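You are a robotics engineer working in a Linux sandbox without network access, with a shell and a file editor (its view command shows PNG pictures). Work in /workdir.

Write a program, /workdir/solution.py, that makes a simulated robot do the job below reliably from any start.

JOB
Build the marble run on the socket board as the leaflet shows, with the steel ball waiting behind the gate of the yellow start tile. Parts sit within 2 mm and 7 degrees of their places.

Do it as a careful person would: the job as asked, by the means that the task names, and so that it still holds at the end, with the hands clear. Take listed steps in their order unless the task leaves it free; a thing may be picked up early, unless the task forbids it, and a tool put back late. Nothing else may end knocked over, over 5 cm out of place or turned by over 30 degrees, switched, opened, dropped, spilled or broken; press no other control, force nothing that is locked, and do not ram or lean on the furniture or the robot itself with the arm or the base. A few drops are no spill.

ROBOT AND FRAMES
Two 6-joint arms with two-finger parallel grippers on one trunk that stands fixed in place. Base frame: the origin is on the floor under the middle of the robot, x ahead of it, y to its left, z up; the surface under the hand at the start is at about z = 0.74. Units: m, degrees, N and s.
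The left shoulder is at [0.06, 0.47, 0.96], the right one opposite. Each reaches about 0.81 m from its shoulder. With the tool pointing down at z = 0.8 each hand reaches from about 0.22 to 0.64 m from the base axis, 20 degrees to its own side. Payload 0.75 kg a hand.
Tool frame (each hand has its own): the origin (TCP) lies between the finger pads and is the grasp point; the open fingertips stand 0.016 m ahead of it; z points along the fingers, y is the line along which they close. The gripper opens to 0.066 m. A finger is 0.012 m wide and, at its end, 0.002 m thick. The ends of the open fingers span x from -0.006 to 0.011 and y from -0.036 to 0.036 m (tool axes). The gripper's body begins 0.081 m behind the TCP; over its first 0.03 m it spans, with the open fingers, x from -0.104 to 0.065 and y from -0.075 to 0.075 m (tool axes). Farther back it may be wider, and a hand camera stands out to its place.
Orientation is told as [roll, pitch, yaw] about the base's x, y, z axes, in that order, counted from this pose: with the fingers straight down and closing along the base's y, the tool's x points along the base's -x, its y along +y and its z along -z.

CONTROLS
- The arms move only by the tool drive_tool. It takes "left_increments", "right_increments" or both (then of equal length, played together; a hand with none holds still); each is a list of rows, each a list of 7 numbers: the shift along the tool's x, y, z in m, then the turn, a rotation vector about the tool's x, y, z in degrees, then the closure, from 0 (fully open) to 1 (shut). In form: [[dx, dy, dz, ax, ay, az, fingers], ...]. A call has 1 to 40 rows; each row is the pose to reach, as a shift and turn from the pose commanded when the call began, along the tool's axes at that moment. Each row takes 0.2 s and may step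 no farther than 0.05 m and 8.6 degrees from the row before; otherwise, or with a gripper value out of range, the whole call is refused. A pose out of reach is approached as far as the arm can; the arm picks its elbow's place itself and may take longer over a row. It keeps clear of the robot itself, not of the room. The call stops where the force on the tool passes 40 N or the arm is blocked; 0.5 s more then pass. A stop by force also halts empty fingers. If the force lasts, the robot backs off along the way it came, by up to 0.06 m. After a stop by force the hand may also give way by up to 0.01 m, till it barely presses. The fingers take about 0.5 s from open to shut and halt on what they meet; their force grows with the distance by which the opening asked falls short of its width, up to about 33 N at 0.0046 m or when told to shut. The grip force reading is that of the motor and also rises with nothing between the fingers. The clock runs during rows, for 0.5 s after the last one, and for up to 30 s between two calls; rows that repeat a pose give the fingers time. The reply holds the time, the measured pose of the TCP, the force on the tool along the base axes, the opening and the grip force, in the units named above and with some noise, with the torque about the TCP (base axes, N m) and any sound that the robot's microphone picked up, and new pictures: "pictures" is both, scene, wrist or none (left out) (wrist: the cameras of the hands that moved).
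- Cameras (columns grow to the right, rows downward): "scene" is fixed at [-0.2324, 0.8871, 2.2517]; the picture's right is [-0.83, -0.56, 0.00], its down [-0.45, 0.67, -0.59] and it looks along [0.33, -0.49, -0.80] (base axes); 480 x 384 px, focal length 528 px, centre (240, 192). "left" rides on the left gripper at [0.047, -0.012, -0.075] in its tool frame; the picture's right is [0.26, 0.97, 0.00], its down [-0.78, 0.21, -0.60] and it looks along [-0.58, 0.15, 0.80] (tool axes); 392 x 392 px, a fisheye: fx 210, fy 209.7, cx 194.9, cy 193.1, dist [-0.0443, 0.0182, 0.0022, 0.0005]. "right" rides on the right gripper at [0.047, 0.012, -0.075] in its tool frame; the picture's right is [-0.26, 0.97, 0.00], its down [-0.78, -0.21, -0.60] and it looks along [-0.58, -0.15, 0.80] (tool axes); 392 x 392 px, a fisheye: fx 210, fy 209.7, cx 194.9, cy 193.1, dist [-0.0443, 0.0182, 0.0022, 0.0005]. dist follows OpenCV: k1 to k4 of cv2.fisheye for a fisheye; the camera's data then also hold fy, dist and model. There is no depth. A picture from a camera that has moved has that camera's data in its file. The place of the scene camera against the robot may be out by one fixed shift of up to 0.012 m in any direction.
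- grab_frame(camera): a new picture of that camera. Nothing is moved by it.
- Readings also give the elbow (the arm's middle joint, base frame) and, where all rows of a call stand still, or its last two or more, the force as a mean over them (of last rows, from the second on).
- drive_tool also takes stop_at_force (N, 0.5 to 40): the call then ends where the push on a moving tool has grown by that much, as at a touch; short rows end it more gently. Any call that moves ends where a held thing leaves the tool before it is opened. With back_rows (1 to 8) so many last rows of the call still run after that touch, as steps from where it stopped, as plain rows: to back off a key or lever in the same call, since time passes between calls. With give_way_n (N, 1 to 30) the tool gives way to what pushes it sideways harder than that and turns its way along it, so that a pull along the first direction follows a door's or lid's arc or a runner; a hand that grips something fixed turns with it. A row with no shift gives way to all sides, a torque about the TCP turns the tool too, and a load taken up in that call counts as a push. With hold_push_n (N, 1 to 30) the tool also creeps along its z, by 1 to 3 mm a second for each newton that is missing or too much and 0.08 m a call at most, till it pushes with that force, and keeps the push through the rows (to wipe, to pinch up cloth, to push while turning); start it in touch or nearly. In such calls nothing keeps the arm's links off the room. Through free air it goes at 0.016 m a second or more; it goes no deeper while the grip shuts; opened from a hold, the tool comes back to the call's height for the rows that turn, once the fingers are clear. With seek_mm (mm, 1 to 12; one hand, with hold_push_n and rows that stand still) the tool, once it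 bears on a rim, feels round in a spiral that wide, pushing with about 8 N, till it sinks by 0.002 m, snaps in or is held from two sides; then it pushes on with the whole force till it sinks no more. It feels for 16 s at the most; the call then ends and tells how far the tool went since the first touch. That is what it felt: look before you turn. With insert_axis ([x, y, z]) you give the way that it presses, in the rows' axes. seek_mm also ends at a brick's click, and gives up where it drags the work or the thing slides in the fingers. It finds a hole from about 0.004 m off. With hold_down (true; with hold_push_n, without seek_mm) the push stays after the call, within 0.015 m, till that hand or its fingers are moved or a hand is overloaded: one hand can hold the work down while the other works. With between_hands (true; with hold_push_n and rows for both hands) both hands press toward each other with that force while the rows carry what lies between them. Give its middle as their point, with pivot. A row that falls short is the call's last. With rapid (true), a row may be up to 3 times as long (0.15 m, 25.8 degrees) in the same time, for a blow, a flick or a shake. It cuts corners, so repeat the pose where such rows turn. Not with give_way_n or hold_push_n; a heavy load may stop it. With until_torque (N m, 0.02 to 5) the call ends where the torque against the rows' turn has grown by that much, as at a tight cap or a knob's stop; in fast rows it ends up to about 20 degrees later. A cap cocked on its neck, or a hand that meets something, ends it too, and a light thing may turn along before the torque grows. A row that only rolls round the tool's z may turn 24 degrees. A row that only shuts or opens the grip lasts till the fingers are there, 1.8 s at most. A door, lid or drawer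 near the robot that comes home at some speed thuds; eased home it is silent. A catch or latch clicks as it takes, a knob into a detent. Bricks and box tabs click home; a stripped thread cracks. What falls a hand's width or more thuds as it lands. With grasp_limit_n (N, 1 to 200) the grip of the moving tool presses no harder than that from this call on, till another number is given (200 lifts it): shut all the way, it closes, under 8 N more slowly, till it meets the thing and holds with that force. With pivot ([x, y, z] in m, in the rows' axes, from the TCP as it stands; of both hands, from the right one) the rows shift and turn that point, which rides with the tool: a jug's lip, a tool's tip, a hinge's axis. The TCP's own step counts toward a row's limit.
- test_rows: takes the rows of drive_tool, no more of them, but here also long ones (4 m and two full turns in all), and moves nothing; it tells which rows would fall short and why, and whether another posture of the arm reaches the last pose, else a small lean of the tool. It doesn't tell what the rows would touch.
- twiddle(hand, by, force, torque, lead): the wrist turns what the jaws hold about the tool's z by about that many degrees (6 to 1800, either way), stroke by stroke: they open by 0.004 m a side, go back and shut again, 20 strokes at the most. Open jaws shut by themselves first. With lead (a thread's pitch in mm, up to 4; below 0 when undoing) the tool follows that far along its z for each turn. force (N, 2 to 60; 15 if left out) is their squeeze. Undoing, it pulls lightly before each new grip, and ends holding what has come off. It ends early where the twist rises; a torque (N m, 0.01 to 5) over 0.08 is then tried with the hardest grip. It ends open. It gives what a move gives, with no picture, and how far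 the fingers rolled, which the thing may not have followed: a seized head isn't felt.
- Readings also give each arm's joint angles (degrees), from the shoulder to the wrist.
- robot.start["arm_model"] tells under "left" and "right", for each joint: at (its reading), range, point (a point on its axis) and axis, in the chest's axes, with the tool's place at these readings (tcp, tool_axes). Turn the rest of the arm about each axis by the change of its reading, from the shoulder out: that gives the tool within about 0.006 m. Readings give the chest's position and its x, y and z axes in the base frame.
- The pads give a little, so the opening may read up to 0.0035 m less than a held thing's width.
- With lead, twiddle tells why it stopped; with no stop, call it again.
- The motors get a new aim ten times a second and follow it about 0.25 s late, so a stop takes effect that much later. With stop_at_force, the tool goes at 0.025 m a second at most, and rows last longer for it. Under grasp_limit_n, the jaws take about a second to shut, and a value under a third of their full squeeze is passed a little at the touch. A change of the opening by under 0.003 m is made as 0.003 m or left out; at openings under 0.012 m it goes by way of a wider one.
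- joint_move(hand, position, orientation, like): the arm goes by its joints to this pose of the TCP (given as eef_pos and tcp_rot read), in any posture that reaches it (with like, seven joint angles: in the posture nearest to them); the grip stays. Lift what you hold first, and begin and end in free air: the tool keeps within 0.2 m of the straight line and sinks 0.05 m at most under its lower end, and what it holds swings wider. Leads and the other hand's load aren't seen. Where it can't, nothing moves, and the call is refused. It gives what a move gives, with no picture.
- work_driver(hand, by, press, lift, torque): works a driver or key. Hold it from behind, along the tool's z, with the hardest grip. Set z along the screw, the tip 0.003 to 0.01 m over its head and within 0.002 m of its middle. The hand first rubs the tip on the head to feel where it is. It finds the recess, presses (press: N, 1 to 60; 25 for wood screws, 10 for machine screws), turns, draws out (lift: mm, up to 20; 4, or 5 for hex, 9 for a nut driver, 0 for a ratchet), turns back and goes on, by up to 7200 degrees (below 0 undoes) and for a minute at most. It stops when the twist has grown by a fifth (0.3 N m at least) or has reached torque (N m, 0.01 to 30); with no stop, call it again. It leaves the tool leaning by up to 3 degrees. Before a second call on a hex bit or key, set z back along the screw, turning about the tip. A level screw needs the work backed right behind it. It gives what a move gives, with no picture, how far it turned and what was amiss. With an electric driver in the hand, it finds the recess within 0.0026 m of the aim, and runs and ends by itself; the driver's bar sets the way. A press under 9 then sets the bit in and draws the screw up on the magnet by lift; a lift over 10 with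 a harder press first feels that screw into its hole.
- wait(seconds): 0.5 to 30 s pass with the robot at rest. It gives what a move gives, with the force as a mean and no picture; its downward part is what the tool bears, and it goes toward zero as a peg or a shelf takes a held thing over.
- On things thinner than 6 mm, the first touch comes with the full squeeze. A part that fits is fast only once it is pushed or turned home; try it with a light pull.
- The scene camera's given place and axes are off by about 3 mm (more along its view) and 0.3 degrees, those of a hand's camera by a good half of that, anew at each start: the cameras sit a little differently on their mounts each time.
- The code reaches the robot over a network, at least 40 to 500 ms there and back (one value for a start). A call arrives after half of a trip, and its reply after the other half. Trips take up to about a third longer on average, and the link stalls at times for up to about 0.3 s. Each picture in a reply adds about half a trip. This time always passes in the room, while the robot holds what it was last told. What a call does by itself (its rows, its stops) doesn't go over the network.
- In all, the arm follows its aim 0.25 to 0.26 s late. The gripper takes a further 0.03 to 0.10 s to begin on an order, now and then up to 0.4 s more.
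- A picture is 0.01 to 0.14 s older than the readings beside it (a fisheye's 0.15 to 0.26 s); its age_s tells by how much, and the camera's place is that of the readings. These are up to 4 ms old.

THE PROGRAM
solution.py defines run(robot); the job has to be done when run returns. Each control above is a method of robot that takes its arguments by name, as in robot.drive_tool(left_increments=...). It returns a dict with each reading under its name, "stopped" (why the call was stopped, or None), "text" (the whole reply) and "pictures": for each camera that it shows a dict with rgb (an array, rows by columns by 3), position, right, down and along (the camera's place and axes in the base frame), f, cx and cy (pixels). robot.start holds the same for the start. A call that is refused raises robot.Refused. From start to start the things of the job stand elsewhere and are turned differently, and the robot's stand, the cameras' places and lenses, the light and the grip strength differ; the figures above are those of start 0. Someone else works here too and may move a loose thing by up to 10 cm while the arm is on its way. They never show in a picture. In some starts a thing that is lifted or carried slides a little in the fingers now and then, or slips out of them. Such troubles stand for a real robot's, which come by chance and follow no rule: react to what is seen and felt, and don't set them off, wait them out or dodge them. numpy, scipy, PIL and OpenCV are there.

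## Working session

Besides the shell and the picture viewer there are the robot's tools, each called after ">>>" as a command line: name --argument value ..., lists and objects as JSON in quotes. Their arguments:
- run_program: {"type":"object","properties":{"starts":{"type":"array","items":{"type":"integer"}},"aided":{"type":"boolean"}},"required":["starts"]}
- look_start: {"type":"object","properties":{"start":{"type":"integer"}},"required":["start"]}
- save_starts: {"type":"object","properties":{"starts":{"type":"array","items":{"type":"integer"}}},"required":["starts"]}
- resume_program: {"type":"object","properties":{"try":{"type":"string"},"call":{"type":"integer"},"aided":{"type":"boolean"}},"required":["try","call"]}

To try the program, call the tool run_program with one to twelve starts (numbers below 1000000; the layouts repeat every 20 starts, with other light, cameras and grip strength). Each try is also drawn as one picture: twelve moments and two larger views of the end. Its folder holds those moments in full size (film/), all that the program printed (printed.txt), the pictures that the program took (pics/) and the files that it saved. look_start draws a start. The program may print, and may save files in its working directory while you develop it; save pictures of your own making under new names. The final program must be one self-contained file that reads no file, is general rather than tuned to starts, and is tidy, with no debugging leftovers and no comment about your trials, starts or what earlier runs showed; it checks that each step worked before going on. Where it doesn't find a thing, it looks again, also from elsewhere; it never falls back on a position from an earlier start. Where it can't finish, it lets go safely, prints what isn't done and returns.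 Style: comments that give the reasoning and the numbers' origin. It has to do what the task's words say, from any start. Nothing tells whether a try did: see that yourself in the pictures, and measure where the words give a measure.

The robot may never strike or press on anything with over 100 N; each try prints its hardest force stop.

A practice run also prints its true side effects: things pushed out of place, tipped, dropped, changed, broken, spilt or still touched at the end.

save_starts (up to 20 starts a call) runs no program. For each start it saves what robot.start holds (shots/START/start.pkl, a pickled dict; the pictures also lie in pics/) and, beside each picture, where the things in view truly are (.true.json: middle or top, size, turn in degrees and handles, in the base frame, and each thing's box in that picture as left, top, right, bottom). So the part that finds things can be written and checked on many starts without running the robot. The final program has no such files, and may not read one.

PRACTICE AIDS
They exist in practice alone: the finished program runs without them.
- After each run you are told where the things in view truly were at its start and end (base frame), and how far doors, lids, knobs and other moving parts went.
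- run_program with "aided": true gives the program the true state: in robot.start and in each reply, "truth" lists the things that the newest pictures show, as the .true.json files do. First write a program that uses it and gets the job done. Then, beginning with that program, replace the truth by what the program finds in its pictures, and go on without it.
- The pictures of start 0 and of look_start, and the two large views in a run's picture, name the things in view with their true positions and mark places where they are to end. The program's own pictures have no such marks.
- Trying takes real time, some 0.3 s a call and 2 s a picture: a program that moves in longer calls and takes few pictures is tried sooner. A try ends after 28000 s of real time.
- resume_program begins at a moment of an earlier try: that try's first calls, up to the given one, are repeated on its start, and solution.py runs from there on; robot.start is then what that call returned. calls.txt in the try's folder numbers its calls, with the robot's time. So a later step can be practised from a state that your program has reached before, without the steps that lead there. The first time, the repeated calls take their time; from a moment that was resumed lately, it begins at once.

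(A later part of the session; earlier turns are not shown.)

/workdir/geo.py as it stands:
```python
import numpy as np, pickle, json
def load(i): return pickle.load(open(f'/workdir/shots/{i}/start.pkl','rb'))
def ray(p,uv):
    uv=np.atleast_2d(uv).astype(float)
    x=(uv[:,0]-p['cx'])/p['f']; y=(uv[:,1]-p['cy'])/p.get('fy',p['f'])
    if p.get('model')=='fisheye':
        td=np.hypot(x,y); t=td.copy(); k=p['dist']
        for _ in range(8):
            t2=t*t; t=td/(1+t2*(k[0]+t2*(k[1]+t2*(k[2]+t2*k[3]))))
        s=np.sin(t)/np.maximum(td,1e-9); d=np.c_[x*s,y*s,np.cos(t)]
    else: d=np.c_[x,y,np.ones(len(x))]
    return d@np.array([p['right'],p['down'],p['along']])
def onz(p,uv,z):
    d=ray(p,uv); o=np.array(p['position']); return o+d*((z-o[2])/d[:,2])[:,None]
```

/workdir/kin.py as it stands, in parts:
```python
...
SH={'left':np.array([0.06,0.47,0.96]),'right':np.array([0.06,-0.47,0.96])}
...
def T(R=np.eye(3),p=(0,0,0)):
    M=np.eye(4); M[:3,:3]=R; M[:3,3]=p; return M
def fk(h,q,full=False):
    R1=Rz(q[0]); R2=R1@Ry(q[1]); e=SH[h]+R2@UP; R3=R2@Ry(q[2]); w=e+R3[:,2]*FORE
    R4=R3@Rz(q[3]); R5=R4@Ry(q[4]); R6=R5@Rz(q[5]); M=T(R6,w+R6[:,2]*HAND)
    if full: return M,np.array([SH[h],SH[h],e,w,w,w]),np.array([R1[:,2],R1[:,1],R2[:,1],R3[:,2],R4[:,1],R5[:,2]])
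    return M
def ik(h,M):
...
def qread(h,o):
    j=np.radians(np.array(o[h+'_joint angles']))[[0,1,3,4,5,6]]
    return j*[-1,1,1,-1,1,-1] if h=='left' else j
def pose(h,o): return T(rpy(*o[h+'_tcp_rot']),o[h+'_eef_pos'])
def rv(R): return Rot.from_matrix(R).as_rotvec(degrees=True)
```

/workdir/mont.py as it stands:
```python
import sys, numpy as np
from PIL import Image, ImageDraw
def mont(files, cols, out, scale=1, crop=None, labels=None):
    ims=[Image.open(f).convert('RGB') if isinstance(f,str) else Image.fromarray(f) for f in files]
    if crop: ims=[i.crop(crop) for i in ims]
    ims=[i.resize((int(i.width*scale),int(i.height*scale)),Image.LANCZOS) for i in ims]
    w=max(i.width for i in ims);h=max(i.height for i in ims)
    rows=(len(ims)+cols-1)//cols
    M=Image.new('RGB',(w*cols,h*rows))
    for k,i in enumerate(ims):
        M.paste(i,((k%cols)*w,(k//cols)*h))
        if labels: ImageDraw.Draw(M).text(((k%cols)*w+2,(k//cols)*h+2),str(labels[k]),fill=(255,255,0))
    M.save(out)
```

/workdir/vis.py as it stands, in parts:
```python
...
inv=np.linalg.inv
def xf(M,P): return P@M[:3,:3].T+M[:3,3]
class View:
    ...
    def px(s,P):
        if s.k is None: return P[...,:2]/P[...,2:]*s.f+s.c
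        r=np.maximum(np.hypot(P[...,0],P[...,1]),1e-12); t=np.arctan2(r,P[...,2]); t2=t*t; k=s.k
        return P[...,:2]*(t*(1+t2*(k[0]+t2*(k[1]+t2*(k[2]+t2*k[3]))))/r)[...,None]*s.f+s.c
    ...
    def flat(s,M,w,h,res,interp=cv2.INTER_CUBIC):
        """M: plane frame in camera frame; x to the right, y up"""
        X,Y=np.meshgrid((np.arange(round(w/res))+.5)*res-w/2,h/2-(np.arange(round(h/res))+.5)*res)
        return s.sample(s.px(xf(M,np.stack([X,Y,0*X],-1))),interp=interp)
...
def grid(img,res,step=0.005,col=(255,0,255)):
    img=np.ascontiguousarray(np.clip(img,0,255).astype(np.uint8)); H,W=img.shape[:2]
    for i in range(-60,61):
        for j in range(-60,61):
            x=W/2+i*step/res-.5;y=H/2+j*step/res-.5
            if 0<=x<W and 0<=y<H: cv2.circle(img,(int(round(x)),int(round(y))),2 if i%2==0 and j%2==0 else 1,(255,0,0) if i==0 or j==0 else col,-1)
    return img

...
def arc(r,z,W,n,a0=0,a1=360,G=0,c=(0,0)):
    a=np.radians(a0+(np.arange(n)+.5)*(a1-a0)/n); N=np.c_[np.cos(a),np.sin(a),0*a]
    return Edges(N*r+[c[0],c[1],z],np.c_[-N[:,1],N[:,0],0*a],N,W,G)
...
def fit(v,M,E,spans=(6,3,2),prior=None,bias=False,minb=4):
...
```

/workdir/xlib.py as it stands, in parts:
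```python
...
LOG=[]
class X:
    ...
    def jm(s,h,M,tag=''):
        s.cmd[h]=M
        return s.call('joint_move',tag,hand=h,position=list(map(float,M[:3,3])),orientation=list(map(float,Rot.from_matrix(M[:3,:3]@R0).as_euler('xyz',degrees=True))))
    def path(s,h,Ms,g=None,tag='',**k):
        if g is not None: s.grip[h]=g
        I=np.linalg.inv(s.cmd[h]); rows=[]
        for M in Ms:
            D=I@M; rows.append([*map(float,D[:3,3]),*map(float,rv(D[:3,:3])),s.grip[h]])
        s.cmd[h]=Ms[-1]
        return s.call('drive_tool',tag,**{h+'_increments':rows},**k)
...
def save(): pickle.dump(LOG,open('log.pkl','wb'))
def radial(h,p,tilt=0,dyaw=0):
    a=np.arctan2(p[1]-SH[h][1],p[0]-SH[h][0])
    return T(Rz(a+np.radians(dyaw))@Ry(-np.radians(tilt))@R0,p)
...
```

View /workdir/v/a.png

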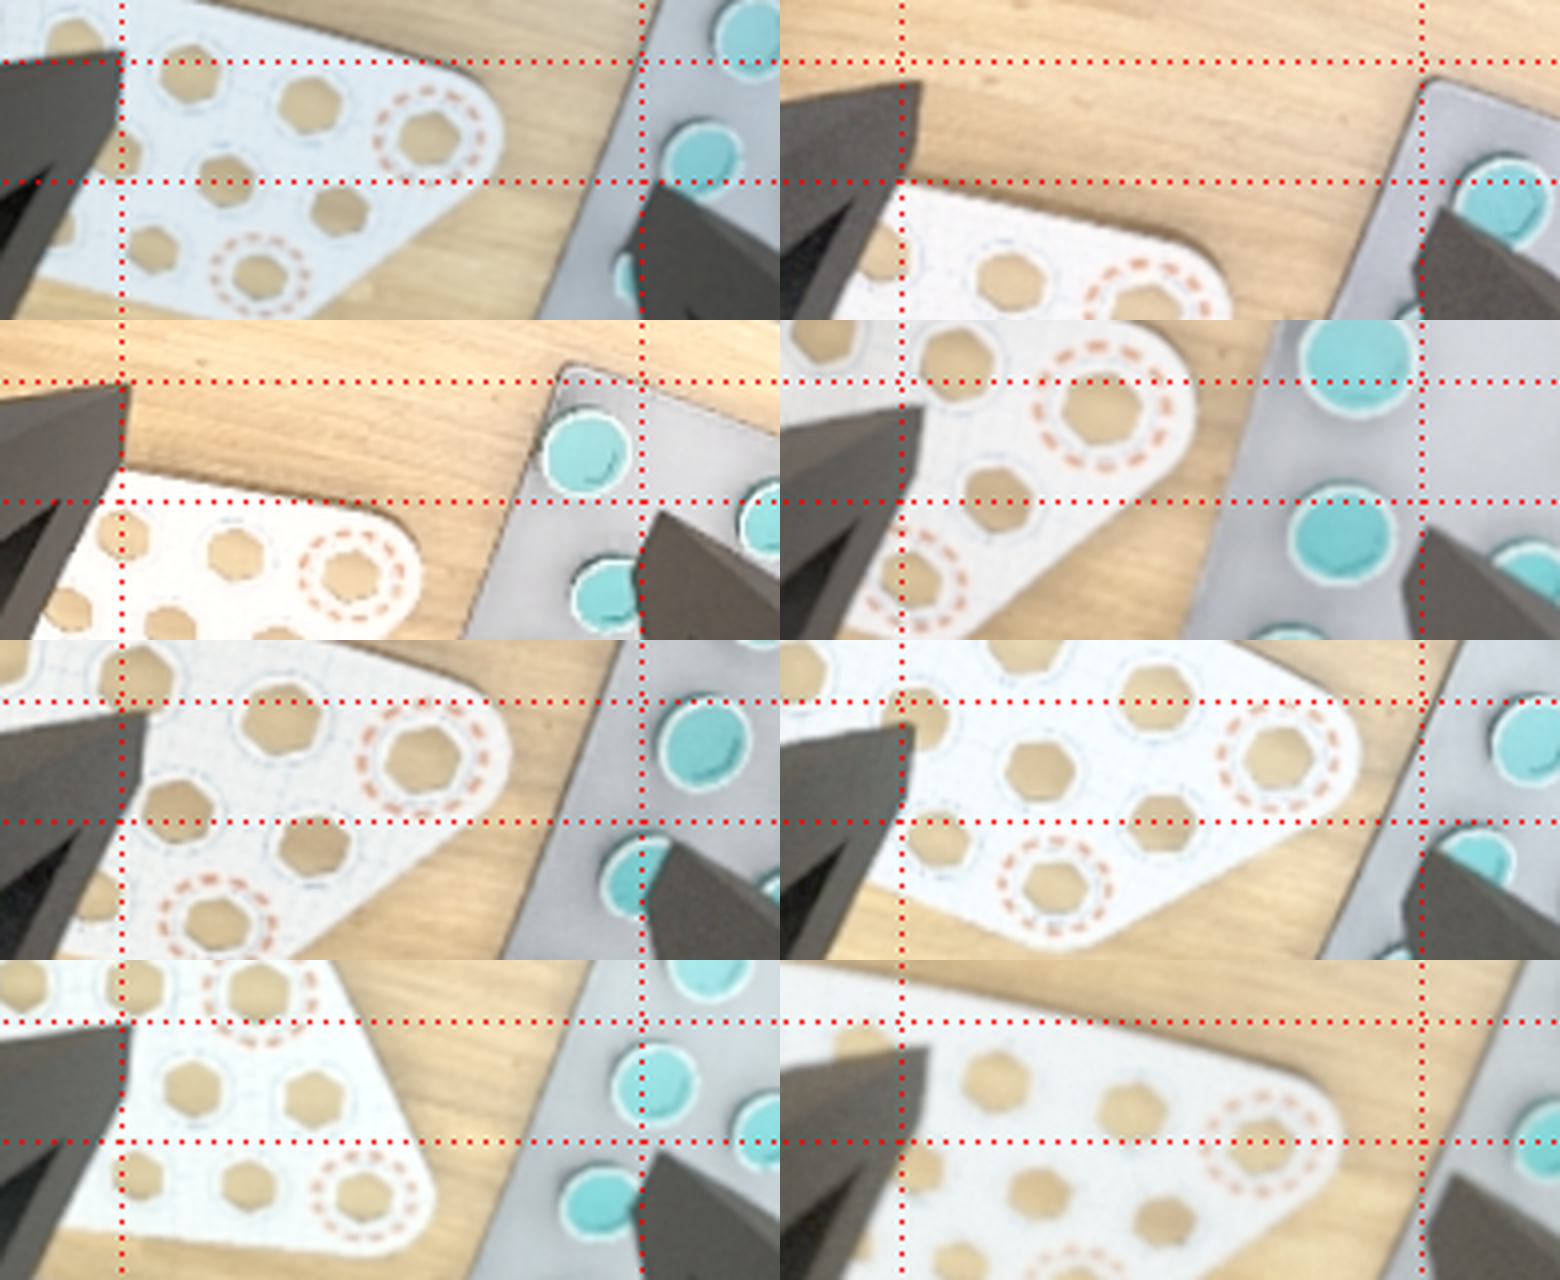

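View /workdir/v/b.png

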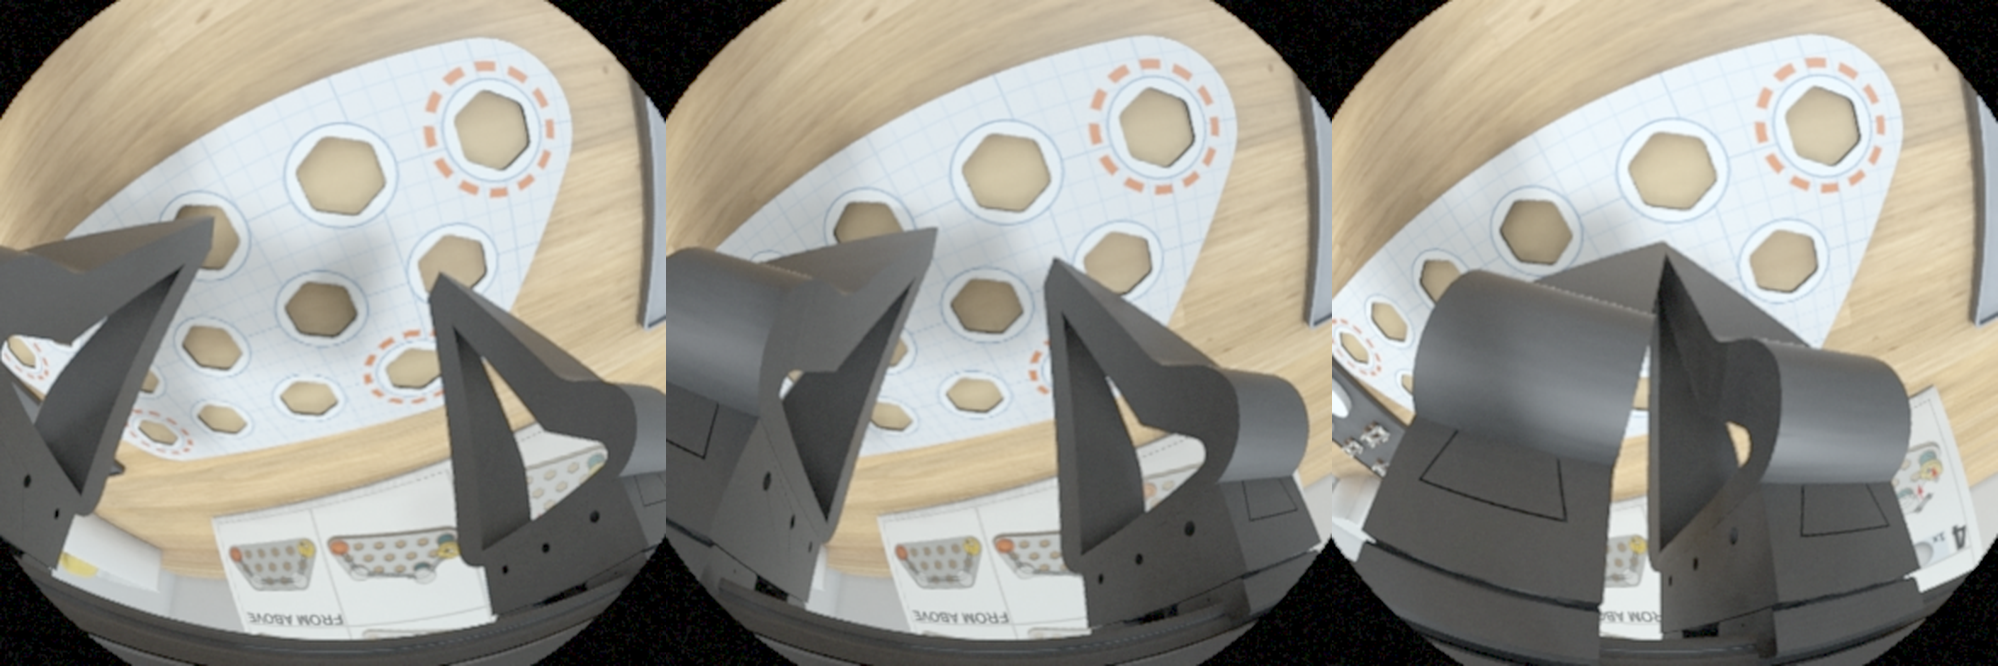

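```bash
cd /workdir; cat > c4.py <<'E'
from vis import *
from geo import load
import pickle
from mont import *
from scipy.optimize import least_squares
np.set_printoptions(precision=2,suppress=True,linewidth=200)
L=pickle.load(open('runs/005_start0/log.pkl','rb'))
def meanT(Ms): return T(Rot.from_matrix([m[:3,:3] for m in Ms]).mean().as_matrix(),np.mean([m[:3,3] for m in Ms],0))
S=[load(i) for i in range(20)]
X={h:meanT([inv(pose(h,s))@View(s['pictures'][h]).C for s in S]) for h in SH}
for h in X: print(h,X[h][:3,3]*1e3,rv(X[h][:3,:3]))
pickle.dump(X,open('X.pkl','wb'))
v=View(L[32][2]['pictures']['left'])
obs={'near':[(66,-1,212,217),(66,1,441,273),(33,-1,269,228),(33,1,390,258)],'far':[(66,-1,210,255),(66,1,430,297),(33,-1,265,267),(33,1,379,283)],
 'base':[(66,-1,100,497),(66,1,458,550),(33,-1,171,523),(33,1,397,555)],'back':[(66,-1,30,250),(66,1,598,382),(33,1,535,367)]}
def res(x):
    r=[]
    for j,k in enumerate(obs):
        p=x[1+3*j:4+3*j]
        for g,s,a,b in obs[k]:
            Xc=X['left'].copy(); Xc[1,3]+=x[0]
            r+=list(v.px(xf(inv(Xc),np.array([p[0],s*(g/2e3+p[1]),p[2]])))-(np.array([a,b])/1.7-.5))
    return r
s=least_squares(res,np.r_[0,0.006,0,0.016,-0.006,0,0.016,-0.01,0,-0.04,0.01,0.02,-0.03]); print(s.x[0]*1e3,s.x[1:].reshape(-1,3)*1e3,s.fun)
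E
python3 c4.py
```

```text
left [ 47.16 -12.47 -75.55] [-31.16 -23.95  72.44]
right [ 46.96  12.47 -74.57] [-25.66 -33.35 100.78]
3.411777233098359 [[ 10.95   0.47  14.06]
 [  2.38  -0.87  10.78]
 [-22.96   6.73 -52.92]
 [ 23.97  13.19 -41.12]] [-0.57  0.29  0.2  -0.48 -0.07  0.33 -0.46 -0.41 -0.68 -2.45 -0.68  2.28  0.73 -2.72 -1.57  2.65 -1.34  1.36  0.49 -0.12 -0.23 -0.15 -1.51 -1.55  1.43  3.74  0.16 -2.1   2.78 -1.32]
```

```bash
cd /workdir; cat > c5.py <<'E'
from vis import *
import pickle
from mont import *
np.set_printoptions(precision=2,suppress=True,linewidth=200)
L=pickle.load(open('runs/005_start0/log.pkl','rb'))
ims=[]
for i,p in ((115,(0.424,0.321)),(112,(0.352,0.321)),(115,(0.352,0.409)),(119,None)):
    v=View(L[i][2]['pictures']['left'])
    if p: M=inv(v.C)@T(p=[p[0]-0.003,p[1],0.757])
    else: M=Mh
    E=arc(0.020,0,(1,0,0),60,G=0)+arc(0.0223,0,(-1,0,0),60,G=1)
    M,f=fit(v,M,E[E.G==0],(14,8,4),prior=np.r_[0,0,1e5,1e5,1e5,1e5])
    M,f=fit(v,M,E,(4,3,2,2),prior=np.r_[0,0,0,1e4,1e4,1e5])
    G=E.G[f['ok']]
    print((v.C@M)[:3,3],rv((v.C@M)[:3,:3]),[np.median((f['r']/f['k']*1e3)[G==g]) for g in (0,1)],f['r'].std())
    if p==(0.424,0.321): Mh=M
    a=v.flat(M,0.06,0.06,0.0001); a=255*(np.maximum(a,0)/a.max())**.7
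    ims.append(grid(a,0.0001))
a=L[124][2]['pictures']['right']['rgb'][85:155,250:320]; ims.append(cv2.resize((255*(a/255.)**.5).astype(np.uint8),(600,600),interpolation=cv2.INTER_CUBIC))
a=L[126][2]['pictures']['right']['rgb'][160:230,240:310]; ims.append(cv2.resize((255*(a/255.)**.5).astype(np.uint8),(600,600),interpolation=cv2.INTER_CUBIC))
mont(ims,3,'v/a.png')
E
python3 c5.py
```

```text
[0.42 0.32 0.76] [-0.09 -0.03  0.  ] [np.float64(0.018480990435814037), np.float64(-0.4975960789542504)] 0.49053535658316966
[0.35 0.32 0.76] [ 0.   -0.01  0.  ] [np.float64(0.006539999447009936), np.float64(-0.47303467224289925)] 0.46493700050876674
[0.35 0.4  0.76] [-0.   -0.04 -0.  ] [np.float64(0.06068690616733466), np.float64(-0.20385887411833234)] 0.2820016795562981
[0.41 0.32 0.91] [0.67 1.6  0.34] [np.float64(0.023515814513818713), np.float64(-0.3263530657862487)] 0.5870826409317285
```

View /workdir/v/a.png

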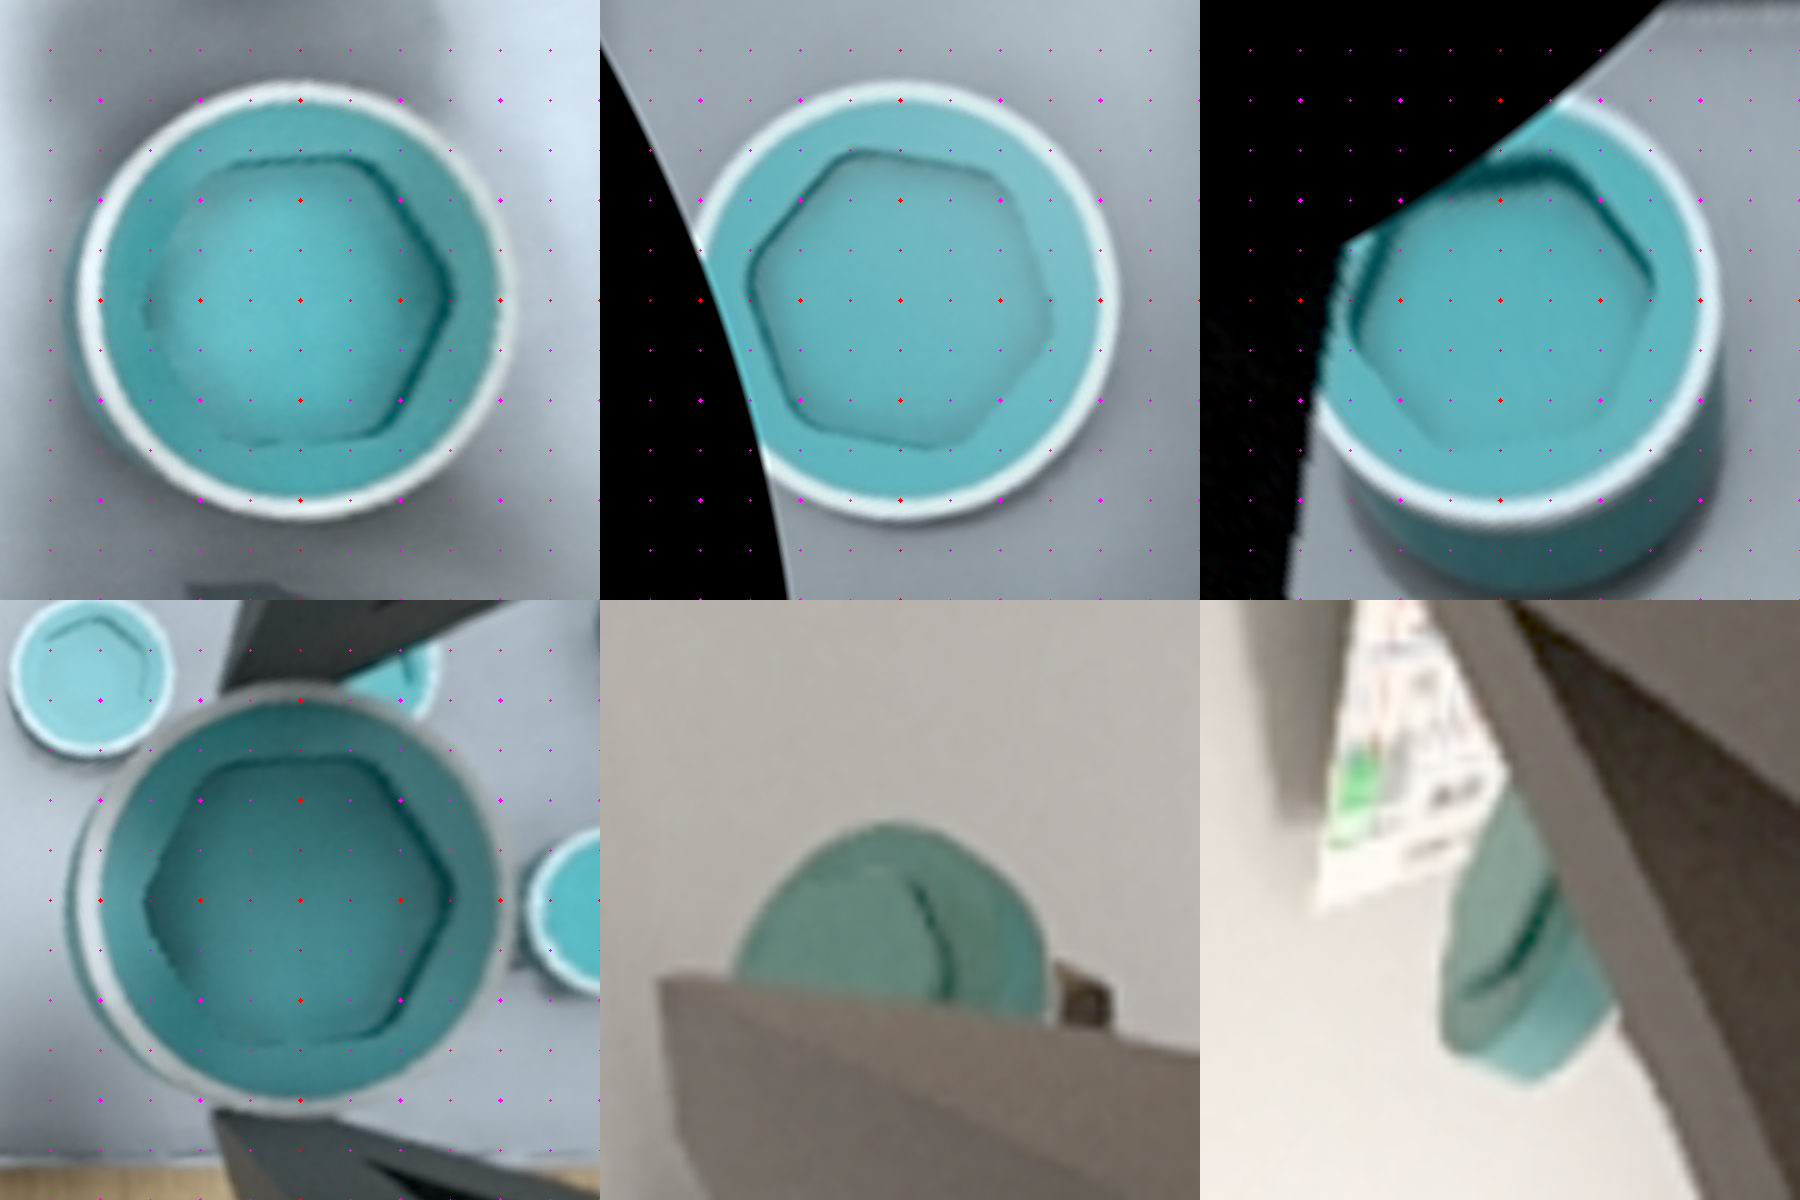

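```bash
cd /workdir; cat > x1.py <<'E'
def run(robot):
    x=X(robot); rng=np.random.default_rng(1)
    try:
        x.jm('right',radial('right',[0.33,-0.35,0.98]))
        h='left'
        M=radial(h,[0.50,0.18,0.85],10); o=x.jm(h,M)
        q0=ik(h,M); band=np.radians([0.3,1.4,0.7,0.55,0.55,0.55]); cen=np.radians([0,-1.35,-0.3,0,0,0])
        for k in range(36):
            qt=q0+np.radians(rng.uniform(-1,1,6))*[0.3,0.3,0.3,0.6,0.6,0.6]
            env=[[2,2,1.75,1.75,1.5,1.5,1.25,1.25,1,1,.75,.75],[2.5,2.2,1.9,1.6,1.3,1.0,0.7],[3,2.8,2.6,2.4,2.2,2,1.8,1.6,1.4,1.2,1,.8]][k//12]
            Ms=[fk(h,qt+cen+band*a*(-1)**i) for i,a in enumerate(env)]+[fk(h,qt+cen)]
            Ms=[m if i==0 or True else m for i,m in enumerate(Ms)]
            try: x.path(h,Ms,tag=f'd{k//12}')
            except robot.Refused as e:
                x.cmd[h]=LOG[-1][3][h]; band[1]*=0.8; print(k,e)
        for k in range(110):
            q=ik(h,pose(h,x.last)); sg=np.where(np.abs(q-q0)>0.01,np.sign(q0-q),rng.choice([-1,1],6))
            A=sg*band*rng.uniform(0.6,2.6,6)*[1.3,0.7,1,1,1,1]
            x.path(h,[fk(h,q+cen+A),fk(h,q+cen)],tag='p')
    finally: save()
E
cat kin.py xlib.py x1.py > solution.py
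```

```text
(no output)
```

>>> run_program --starts '[0,1,2]' --aided true

```text
start 0: the program ran to its end; ended at 182 s after 148 calls; force stops 0; side effects: none; picture: runs/006_start0/film.png
truly, at the start (base frame, m): socket board middle [0.489, 0.026, 0.748], turned -94.0 degrees; teal riser middle [0.352, 0.409, 0.75], turned -83.0 degrees; teal riser middle [0.352, 0.321, 0.75], turned -101.0 degrees; teal riser middle [0.424, 0.409, 0.75], turned -70.0 degrees; teal riser middle [0.424, 0.321, 0.75], turned -87.0 degrees; teal riser middle [0.496, 0.409, 0.75], turned -106.0 degrees; teal riser middle [0.496, 0.321, 0.75], turned -78.0 degrees; teal riser middle [0.591, 0.423, 0.751], turned -98.0 degrees; teal riser middle [0.565, 0.341, 0.75], turned 95.0 degrees; yellow start tile middle [0.347, -0.361, 0.754], turned -13.0 degrees; white bend tile middle [0.436, -0.249, 0.751], turned 77.0 degrees; white bend tile middle [0.445, -0.357, 0.751], turned 12.0 degrees; orange catch tile middle [0.342, -0.253, 0.751], turned -123.0 degrees; short track rail middle [0.504, -0.249, 0.754], turned -88.0 degrees; long track rail middle [0.552, -0.299, 0.754], turned -88.0 degrees; short track rail middle [0.509, -0.353, 0.754], turned -88.0 degrees
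truly, at the end (base frame, m): socket board middle [0.489, 0.026, 0.748], turned -94.0 degrees; teal riser middle [0.352, 0.409, 0.75], turned -83.0 degrees; teal riser middle [0.352, 0.321, 0.75], turned -101.0 degrees; teal riser middle [0.424, 0.409, 0.75], turned -70.0 degrees; teal riser middle [0.424, 0.321, 0.75], turned -87.0 degrees; teal riser middle [0.496, 0.409, 0.75], turned -106.0 degrees; teal riser middle [0.496, 0.321, 0.75], turned -78.0 degrees; teal riser middle [0.591, 0.423, 0.751], turned -98.0 degrees; teal riser middle [0.565, 0.341, 0.75], turned 95.0 degrees; yellow start tile middle [0.347, -0.361, 0.754], turned -13.0 degrees; white bend tile middle [0.436, -0.249, 0.751], turned 77.0 degrees; white bend tile middle [0.445, -0.357, 0.751], turned 12.0 degrees; orange catch tile middle [0.342, -0.253, 0.751], turned -123.0 degrees; short track rail middle [0.504, -0.249, 0.754], turned -88.0 degrees; long track rail middle [0.552, -0.299, 0.754], turned -88.0 degrees; short track rail middle [0.509, -0.353, 0.754], turned -88.0 degrees
0 row 2 steps farther than a row can; nothing moved
1 row 2 steps farther than a row can; nothing moved
2 row 2 steps farther than a row can; nothing moved
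3 row 2 steps farther than a row can; nothing moved
12 row 2 steps farther than a row can; nothing moved
13 row 2 steps farther than a row can; nothing moved
14 row 2 steps farther than a row can; nothing moved
24 row 2 steps farther than a row can; nothing moved
25 row 2 steps farther than a row can; nothing moved
26 row 2 steps farther than a row can; nothing moved
27 row 2 steps farther than a row can; nothing moved
28 row 2 steps farther than a row can; nothing moved
29 row 2 steps farther than a row can; nothing moved
30 row 2 steps farther than a row can; nothing moved
31 row 2 steps farther than a row can; nothing moved
32 row 2 steps farther than a row can; nothing moved
33 row 2 steps farther than a row can; nothing moved
35 row 2 steps farther than a row can; nothing moved

start 1: the program ran to its end; ended at 180 s after 148 calls; force stops 0; side effects: none; picture: runs/006_start1/film.png
truly, at the start (base frame, m): socket board middle [0.541, -0.012, 0.748], turned -91.0 degrees; teal riser middle [0.402, 0.359, 0.75], turned -83.0 degrees; teal riser middle [0.402, 0.271, 0.75], turned -101.0 degrees; teal riser middle [0.474, 0.359, 0.75], turned -70.0 degrees; teal riser middle [0.474, 0.271, 0.75], turned -87.0 degrees; teal riser middle [0.546, 0.359, 0.75], turned -106.0 degrees; teal riser middle [0.543, 0.243, 0.751], turned -103.0 degrees; teal riser middle [0.641, 0.386, 0.752], turned -174.0 degrees; teal riser middle [0.618, 0.243, 0.751], turned 11.0 degrees; yellow start tile middle [0.398, -0.389, 0.754], turned -13.0 degrees; white bend tile middle [0.489, -0.278, 0.751], turned 77.0 degrees; white bend tile middle [0.496, -0.386, 0.751], turned 12.0 degrees; orange catch tile middle [0.395, -0.281, 0.751], turned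 -123.0 degrees; short track rail middle [0.557, -0.278, 0.754], turned -88.0 degrees; long track rail middle [0.605, -0.329, 0.754], turned -88.0 degrees; short track rail middle [0.56, -0.382, 0.754], turned -88.0 degrees
truly, at the end (base frame, m): socket board middle [0.541, -0.012, 0.748], turned -91.0 degrees; teal riser middle [0.402, 0.359, 0.75], turned -83.0 degrees; teal riser middle [0.402, 0.271, 0.75], turned -101.0 degrees; teal riser middle [0.474, 0.359, 0.75], turned -70.0 degrees; teal riser middle [0.474, 0.271, 0.75], turned -87.0 degrees; teal riser middle [0.546, 0.359, 0.75], turned -106.0 degrees; teal riser middle [0.543, 0.243, 0.751], turned -103.0 degrees; teal riser middle [0.641, 0.386, 0.752], turned -174.0 degrees; teal riser middle [0.618, 0.243, 0.751], turned 11.0 degrees; yellow start tile middle [0.398, -0.389, 0.754], turned -13.0 degrees; white bend tile middle [0.489, -0.278, 0.751], turned 77.0 degrees; white bend tile middle [0.496, -0.386, 0.751], turned 12.0 degrees; orange catch tile middle [0.395, -0.281, 0.751], turned -123.0 degrees; short track rail middle [0.557, -0.278, 0.754], turned -88.0 degrees; long track rail middle [0.605, -0.329, 0.754], turned -88.0 degrees; short track rail middle [0.56, -0.382, 0.754], turned -88.0 degrees
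0 row 2 steps farther than a row can; nothing moved
1 row 2 steps farther than a row can; nothing moved
2 row 2 steps farther than a row can; nothing moved
3 row 2 steps farther than a row can; nothing moved
12 row 2 steps farther than a row can; nothing moved
13 row 2 steps farther than a row can; nothing moved
14 row 2 steps farther than a row can; nothing moved
24 row 2 steps farther than a row can; nothing moved
25 row 2 steps farther than a row can; nothing moved
26 row 2 steps farther than a row can; nothing moved
27 row 2 steps farther than a row can; nothing moved
28 row 2 steps farther than a row can; nothing moved
29 row 2 steps farther than a row can; nothing moved
30 row 2 steps farther than a row can; nothing moved
31 row 2 steps farther than a row can; nothing moved
32 row 2 steps farther than a row can; nothing moved
33 row 2 steps farther than a row can; nothing moved
35 row 2 steps farther than a row can; nothing moved

start 2: the program ran to its end; ended at 166 s after 148 calls; force stops 0; side effects: none; picture: runs/006_start2/film.png
truly, at the start (base frame, m): socket board middle [0.556, 0.005, 0.748], turned -87.0 degrees; teal riser middle [0.402, 0.359, 0.75], turned -83.0 degrees; teal riser middle [0.4, 0.243, 0.751], turned 28.0 degrees; teal riser middle [0.474, 0.359, 0.75], turned -70.0 degrees; teal riser middle [0.471, 0.287, 0.75], turned 87.0 degrees; teal riser middle [0.546, 0.359, 0.75], turned -106.0 degrees; teal riser middle [0.546, 0.271, 0.75], turned -78.0 degrees; teal riser middle [0.618, 0.359, 0.75], turned -95.0 degrees; teal riser middle [0.618, 0.271, 0.75], turned -66.0 degrees; yellow start tile middle [0.391, -0.407, 0.754], turned -13.0 degrees; white bend tile middle [0.482, -0.296, 0.751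], turned 77.0 degrees; white bend tile middle [0.489, -0.404, 0.751], turned 12.0 degrees; orange catch tile middle [0.388, -0.299, 0.751], turned -123.0 degrees; short track rail middle [0.55, -0.295, 0.754], turned -88.0 degrees; long track rail middle [0.597, -0.346, 0.754], turned -88.0 degrees; short track rail middle [0.553, -0.399, 0.754], turned -88.0 degrees
truly, at the end (base frame, m): socket board middle [0.556, 0.005, 0.748], turned -87.0 degrees; teal riser middle [0.402, 0.359, 0.75], turned -83.0 degrees; teal riser middle [0.4, 0.243, 0.751], turned 28.0 degrees; teal riser middle [0.474, 0.359, 0.75], turned -70.0 degrees; teal riser middle [0.471, 0.287, 0.75], turned 87.0 degrees; teal riser middle [0.546, 0.359, 0.75], turned -106.0 degrees; teal riser middle [0.546, 0.271, 0.75], turned -78.0 degrees; teal riser middle [0.618, 0.359, 0.75], turned -95.0 degrees; teal riser middle [0.618, 0.271, 0.75], turned -66.0 degrees; yellow start tile middle [0.391, -0.407, 0.754], turned -13.0 degrees; white bend tile middle [0.482, -0.296, 0.751], turned 77.0 degrees; white bend tile middle [0.489, -0.404, 0.751], turned 12.0 degrees; orange catch tile middle [0.388, -0.299, 0.751], turned -123.0 degrees; short track rail middle [0.55, -0.295, 0.754], turned -88.0 degrees; long track rail middle [0.597, -0.346, 0.754], turned -88.0 degrees; short track rail middle [0.553, -0.399, 0.754], turned -88.0 degrees
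0 row 2 steps farther than a row can; nothing moved
1 row 2 steps farther than a row can; nothing moved
2 row 2 steps farther than a row can; nothing moved
3 row 2 steps farther than a row can; nothing moved
12 row 2 steps farther than a row can; nothing moved
13 row 2 steps farther than a row can; nothing moved
14 row 2 steps farther than a row can; nothing moved
24 row 2 steps farther than a row can; nothing moved
25 row 2 steps farther than a row can; nothing moved
26 row 2 steps farther than a row can; nothing moved
27 row 2 steps farther than a row can; nothing moved
28 row 2 steps farther than a row can; nothing moved
29 row 2 steps farther than a row can; nothing moved
30 row 2 steps farther than a row can; nothing moved
31 row 2 steps farther than a row can; nothing moved
32 row 2 steps farther than a row can; nothing moved
33 row 2 steps farther than a row can; nothing moved
35 row 2 steps farther than a row can; nothing moved
```

```bash
cd /workdir; cat > c6.py <<'E'
from kin import *
import pickle
np.set_printoptions(precision=2,suppress=True,linewidth=200)
h='left'
def qest(h,o):
    q=qread(h,o); P=pose(h,o)
    M,Pt,A=fk(h,q,True); J=np.r_[np.cross(A,M[:3,3]-Pt).T/1e-4,A.T/np.radians(0.05)]
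    e=np.r_[(P-M)[:3,3]/1e-4,rv(P[:3,:3]@M[:3,:3].T)/0.05]
    return q+np.linalg.solve(J.T@J+np.eye(6)/np.radians(0.06)**2,J.T@e)
cen=np.radians([0,-1.35,-0.3,0,0,0])
for s in range(3):
    L=pickle.load(open(f'runs/006_start{s}/log.pkl','rb'))
    for t in 'd0','d1','d2':
        E=np.array([np.r_[np.degrees(qest(h,o)-ik(h,c[h])+cen),(pose(h,o)-fk(h,ik(h,c[h])-cen))[:3,3]*1e3] for n,k,o,c in L if n.endswith(t)])
        print(s,t,len(E),'mean',E.mean(0),'sd',E.std(0))
    D=[]
    for i,(n,k,o,c) in enumerate(L):
        if n.endswith(':p'):
            r=np.array(k[h+'_increments'][0]); P=L[i-1][3][h]@T(Rot.from_rotvec(r[3:6],degrees=True).as_matrix(),r[:3])
            q0=qest(h,L[i-1][2]); D.append(np.degrees(np.r_[ik(h,P)-q0-cen,qest(h,o)-q0]))
    D=np.array(D)
    if s<2:
      for j in range(6):
        o=np.argsort(D[:,j]); 
        print('j',j,' '.join('%.2f:%.2f±%.2f'%(D[b,j].mean(),D[b,6+j].mean(),(D[b,6+j]-np.polyval(np.polyfit(D[b,j],D[b,6+j],1),D[b,j])).std()) for b in np.array_split(o,11)))
E
python3 c6.py
```

```text
0 d0 8 mean [-0.    0.27 -0.01 -0.07 -0.06  0.07 -0.42  0.01 -2.35] sd [0.12 0.17 0.4  0.11 0.32 0.16 1.59 0.73 2.24]
0 d1 9 mean [-0.03 -0.03  0.12  0.12  0.26 -0.01 -1.27  0.9  -0.5 ] sd [0.14 0.15 0.21 0.1  0.15 0.18 1.09 1.09 1.68]
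0 d2 1 mean [-0.19 -0.23 -0.97 -0.07  0.48 -0.24  2.4  -3.93  7.  ] sd [0. 0. 0. 0. 0. 0. 0. 0. 0.]
j 0 -0.97:-0.11±0.08 -0.85:-0.15±0.08 -0.70:-0.14±0.08 -0.59:-0.09±0.10 -0.49:-0.10±0.07 -0.27:-0.07±0.06 0.34:0.04±0.07 0.47:0.12±0.10 0.58:0.17±0.11 0.74:0.16±0.08 0.87:0.22±0.07
j 1 -0.09:-0.01±0.02 -0.07:0.00±0.02 -0.06:-0.00±0.03 -0.05:-0.02±0.02 -0.04:-0.00±0.03 -0.03:-0.01±0.02 -0.02:-0.01±0.02 -0.01:-0.00±0.02 -0.00:-0.00±0.03 0.00:-0.02±0.02 0.01:-0.01±0.01
j 2 -1.66:-0.23±0.26 -1.49:-0.22±0.15 -1.23:-0.22±0.19 -0.96:-0.16±0.24 -0.82:-0.07±0.11 -0.66:-0.03±0.17 -0.44:0.05±0.13 0.62:0.15±0.20 1.05:0.34±0.14 1.41:0.26±0.18 1.79:0.31±0.19
j 3 -1.35:-0.22±0.11 -1.06:-0.19±0.10 -0.82:-0.20±0.11 -0.65:-0.21±0.12 -0.53:-0.15±0.20 -0.06:-0.02±0.09 0.50:0.16±0.09 0.64:0.17±0.11 0.99:0.19±0.11 1.20:0.34±0.09 1.36:0.26±0.13
j 4 -1.44:-0.34±0.18 -1.21:-0.33±0.22 -1.08:-0.11±0.08 -0.95:-0.13±0.25 -0.88:-0.11±0.17 -0.71:-0.05±0.23 -0.54:-0.02±0.13 0.29:0.13±0.24 0.68:0.22±0.11 0.99:0.38±0.17 1.26:0.32±0.23
j 5 -1.36:-0.18±0.16 -1.24:-0.25±0.18 -1.12:-0.07±0.17 -0.85:-0.13±0.15 -0.64:-0.03±0.10 -0.50:-0.04±0.20 -0.16:0.01±0.14 0.45:0.13±0.16 0.67:0.21±0.10 0.95:0.19±0.11 1.23:0.29±0.12
1 d0 8 mean [-0.05  0.38 -0.11 -0.07  0.06 -0.01 -0.69 -0.33 -2.96] sd [0.06 0.18 0.16 0.07 0.16 0.16 0.89 0.65 1.94]
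1 d1 9 mean [ 0.04  0.12  0.04  0.15  0.23  0.08 -0.69  1.4  -1.49] sd [0.08 0.17 0.22 0.13 0.13 0.13 0.97 0.75 1.86]
1 d2 1 mean [-0.09 -0.1   0.13 -0.17 -0.12 -0.1  -0.9  -0.93  0.3 ] sd [0. 0. 0. 0. 0. 0. 0. 0. 0.]
j 0 -0.96:-0.11±0.05 -0.84:-0.14±0.11 -0.75:-0.11±0.06 -0.63:-0.13±0.08 -0.57:-0.06±0.05 -0.46:-0.03±0.08 -0.31:-0.03±0.07 0.29:0.09±0.09 0.49:0.15±0.07 0.66:0.20±0.07 0.88:0.22±0.08
j 1 -0.10:-0.00±0.03 -0.08:0.01±0.02 -0.07:-0.00±0.01 -0.05:0.00±0.02 -0.04:-0.02±0.01 -0.03:-0.01±0.02 -0.02:-0.01±0.01 -0.01:-0.01±0.03 -0.00:-0.01±0.03 0.01:-0.01±0.01 0.02:-0.02±0.02
j 2 -1.68:-0.21±0.16 -1.52:-0.27±0.19 -1.32:-0.15±0.23 -1.14:-0.06±0.19 -0.93:-0.06±0.12 -0.83:-0.03±0.14 -0.70:-0.00±0.09 -0.56:-0.01±0.08 -0.31:-0.02±0.09 1.02:0.32±0.12 1.67:0.53±0.06
j 3 -1.31:-0.17±0.14 -1.03:-0.27±0.14 -0.77:-0.16±0.11 -0.60:-0.19±0.14 -0.46:-0.11±0.12 0.33:0.05±0.09 0.55:0.12±0.11 0.73:0.14±0.12 1.03:0.25±0.13 1.23:0.23±0.16 1.37:0.22±0.15
j 4 -1.44:-0.23±0.19 -1.19:-0.34±0.18 -0.96:-0.20±0.19 -0.82:-0.19±0.19 -0.62:-0.14±0.13 0.02:-0.05±0.19 0.58:0.11±0.20 0.74:0.23±0.16 0.85:0.22±0.10 1.07:0.26±0.15 1.29:0.34±0.21
j 5 -1.37:-0.23±0.29 -1.25:-0.06±0.13 -1.15:0.03±0.14 -1.00:-0.12±0.16 -0.81:-0.12±0.13 -0.64:-0.02±0.12 -0.52:0.07±0.11 -0.41:-0.05±0.18 0.36:0.18±0.10 0.69:0.18±0.17 1.15:0.26±0.17
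2 d0 8 mean [-0.01  0.23 -0.03 -0.05  0.05  0.04 -0.57  0.07 -1.96] sd [0.09 0.17 0.21 0.15 0.14 0.16 0.88 0.85 1.18]
2 d1 9 mean [ 0.06 -0.   -0.    0.11  0.29  0.06 -0.41  1.26 -0.12] sd [0.07 0.17 0.33 0.07 0.13 0.14 1.28 1.04 1.87]
2 d2 1 mean [-0.05 -0.18  0.4  -0.15 -0.22 -0.05 -1.5  -0.13 -0.3 ] sd [0. 0. 0. 0. 0. 0. 0. 0. 0.]
```

```bash
cd /workdir; cat >> c6.py <<'E'
print()
for s in range(3):
    L=pickle.load(open(f'runs/006_start{s}/log.pkl','rb'))
    Q=np.degrees([qest(h,o) for n,k,o,c in L[3:]])
    for j in (0,2,3,4,5):
        per=np.linspace(0.15,1.2,800); a=np.abs(np.exp(2j*np.pi*Q[:,j][None]/per[:,None]).mean(1)); k=a[per<0.7].argmax()
        print(s,j,'per %.3f amp %.2f'%(per[k],a[k]),'sd %.2f'%Q[:,j].std(),end=' | ')
    print()
    if s==0:
        for j in (0,2,4): print(np.histogram(Q[:,j]-np.median(Q[:,j]),np.arange(-.9,.9,.04))[0])
E
python3 c6.py | tail -7
```

```text
0 0 per 0.699 amp 0.21 sd 0.35 | 0 2 per 0.176 amp 0.14 sd 0.64 | 0 3 per 0.221 amp 0.15 sd 0.44 | 0 4 per 0.469 amp 0.13 sd 0.55 | 0 5 per 0.154 amp 0.20 sd 0.46 | 
[ 0  0  0  0  0  0  0  1  1  1  3  4  2  3  6  8  0  3 10  6  6  6  9  5  9  3  1  2  1  1  4  1  1  7  4  4  5  1  1  3  3  3  0  0]
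[2 1 0 2 3 0 2 2 2 0 1 3 2 1 1 3 2 4 6 2 7 1 3 4 5 4 1 4 3 2 4 3 2 4 4 3 1 4 3 1 1 1 3 4]
[ 2  1  0  1  2  2  1  4  3  2  3  0  3  3  1  3  1  4  3  3 11  1  6  4  1 10  2  5  3  2  6  2  3  3  2  1  1  0  0  0  1  3  1  2]
1 0 per 0.699 amp 0.19 sd 0.41 | 1 2 per 0.157 amp 0.19 sd 0.48 | 1 3 per 0.699 amp 0.15 sd 0.45 | 1 4 per 0.241 amp 0.14 sd 0.55 | 1 5 per 0.699 amp 0.15 sd 0.47 | 
2 0 per 0.699 amp 0.12 sd 0.27 | 2 2 per 0.366 amp 0.20 sd 0.67 | 2 3 per 0.699 amp 0.18 sd 0.40 | 2 4 per 0.164 amp 0.17 sd 0.72 | 2 5 per 0.167 amp 0.13 sd 0.41 | 
```

```bash
cd /workdir; cat > c7.py <<'E'
from kin import *
import pickle
np.set_printoptions(precision=2,suppress=True,linewidth=200)
def qest(h,o):
    q=qread(h,o); P=pose(h,o)
    M,Pt,A=fk(h,q,True); J=np.r_[np.cross(A,M[:3,3]-Pt).T/1e-4,A.T/np.radians(0.05)]
    e=np.r_[(P-M)[:3,3]/1e-4,rv(P[:3,:3]@M[:3,:3].T)/0.05]
    return q+np.linalg.solve(J.T@J+np.eye(6)/np.radians(0.06)**2,J.T@e)
def grav(h,q):
    M,P,A=fk(h,q,True); e,w=P[2],P[3]
    pts=[((P[0]+e)/2,0.8,1),((e+w)/2,0.8,2),(w+M[:3,2]*0.09,0.9,5)]
    return np.array([sum(np.cross(p-P[j],[0,0,-9.81*m])@A[j] for p,m,l in pts if l>=j) for j in range(6)])
if __name__=='__main__':
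  for run,lim in (('004_start0',999),('005_start0',86),('006_start1',999)):
    L=pickle.load(open(f'runs/{run}/log.pkl','rb')); D=[]
    for n,k,o,c in L[3:lim]:
        for h in SH:
            if h+'_increments' in k:
                q=qest(h,o); M,Pt,A=fk(h,q,True); J=np.r_[np.cross(A,M[:3,3]-Pt).T,A.T]
                D.append([J.T@np.r_[o[h+'_force'],o[h+'_wrist_torque']],ik(h,c[h])-q,grav(h,q)])
    D=np.array(D); print(run)
    for j in range(6):
        A=np.c_[D[:,1,j],np.ones(len(D))] if run[:3]!='005' or j in (0,5) else np.c_[D[:,1,j],D[:,2,j]]
        c=np.linalg.lstsq(A,D[:,0,j],rcond=None)[0]; print('  ',j,c,'res %.2f sd %.2f'%((A@c-D[:,0,j]).std(),D[:,0,j].std()),'grav',D[:,2,j].mean().round(2))
E
python3 c7.py; python3 -c "
from mont import *
from geo import *
import cv2
ims=[]
for i in range(20):
    s=load(i);p=s['pictures']['scene']
    from vis import *
    v=View(p); b=[x for x in json.load(open(f'shots/{i}/pics/000_scene.true.json'))['things'] if 'board' in x['name']][0]['centre']
    M=T(np.array([[0,0.5,-0.866],[-1,0,0],[0,0.866,0.5]]),[b[0]+0.26,b[1],0.88])
    ims.append(np.clip(v.flat(inv(v.C)@M,0.56,0.38,0.0015),0,255).astype(np.uint8))
mont(ims,5,'v/a.png',labels=range(20))
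"
```

```text
004_start0
   0 [-53.49  -0.01] res 0.30 sd 0.31 grav 0.0
   1 [-57.23  -1.13] res 1.05 sd 1.13 grav 8.03
   2 [-278.39   -0.6 ] res 2.02 sd 2.16 grav 3.38
   3 [-8.92 -0.02] res 0.12 sd 0.12 grav 0.0
   4 [-93.6    0.04] res 1.13 sd 1.18 grav -0.02
   5 [-4.57 -0.01] res 0.04 sd 0.04 grav -0.0
005_start0
   0 [-98.21   0.09] res 0.44 sd 0.53 grav 0.0
   1 [-60.    -0.08] res 1.80 sd 2.06 grav 8.7
   2 [-256.33   -0.02] res 2.83 sd 3.43 grav 3.65
   3 [7.25 0.98] res 0.14 sd 0.14 grav -0.01
   4 [-29.33   1.95] res 2.11 sd 2.15 grav 0.16
   5 [3.42 0.  ] res 0.04 sd 0.05 grav -0.0
006_start1
   0 [-91.68  -0.08] res 0.32 sd 0.39 grav 0.0
   1 [-97.    -2.43] res 1.27 sd 1.28 grav 8.11
   2 [-328.98   -2.31] res 1.96 sd 2.49 grav 3.6
   3 [-21.55  -0.02] res 0.13 sd 0.15 grav -0.0
   4 [-75.41  -0.8 ] res 1.27 sd 1.32 grav 0.13
   5 [-1.61 -0.01] res 0.06 sd 0.06 grav -0.0
```

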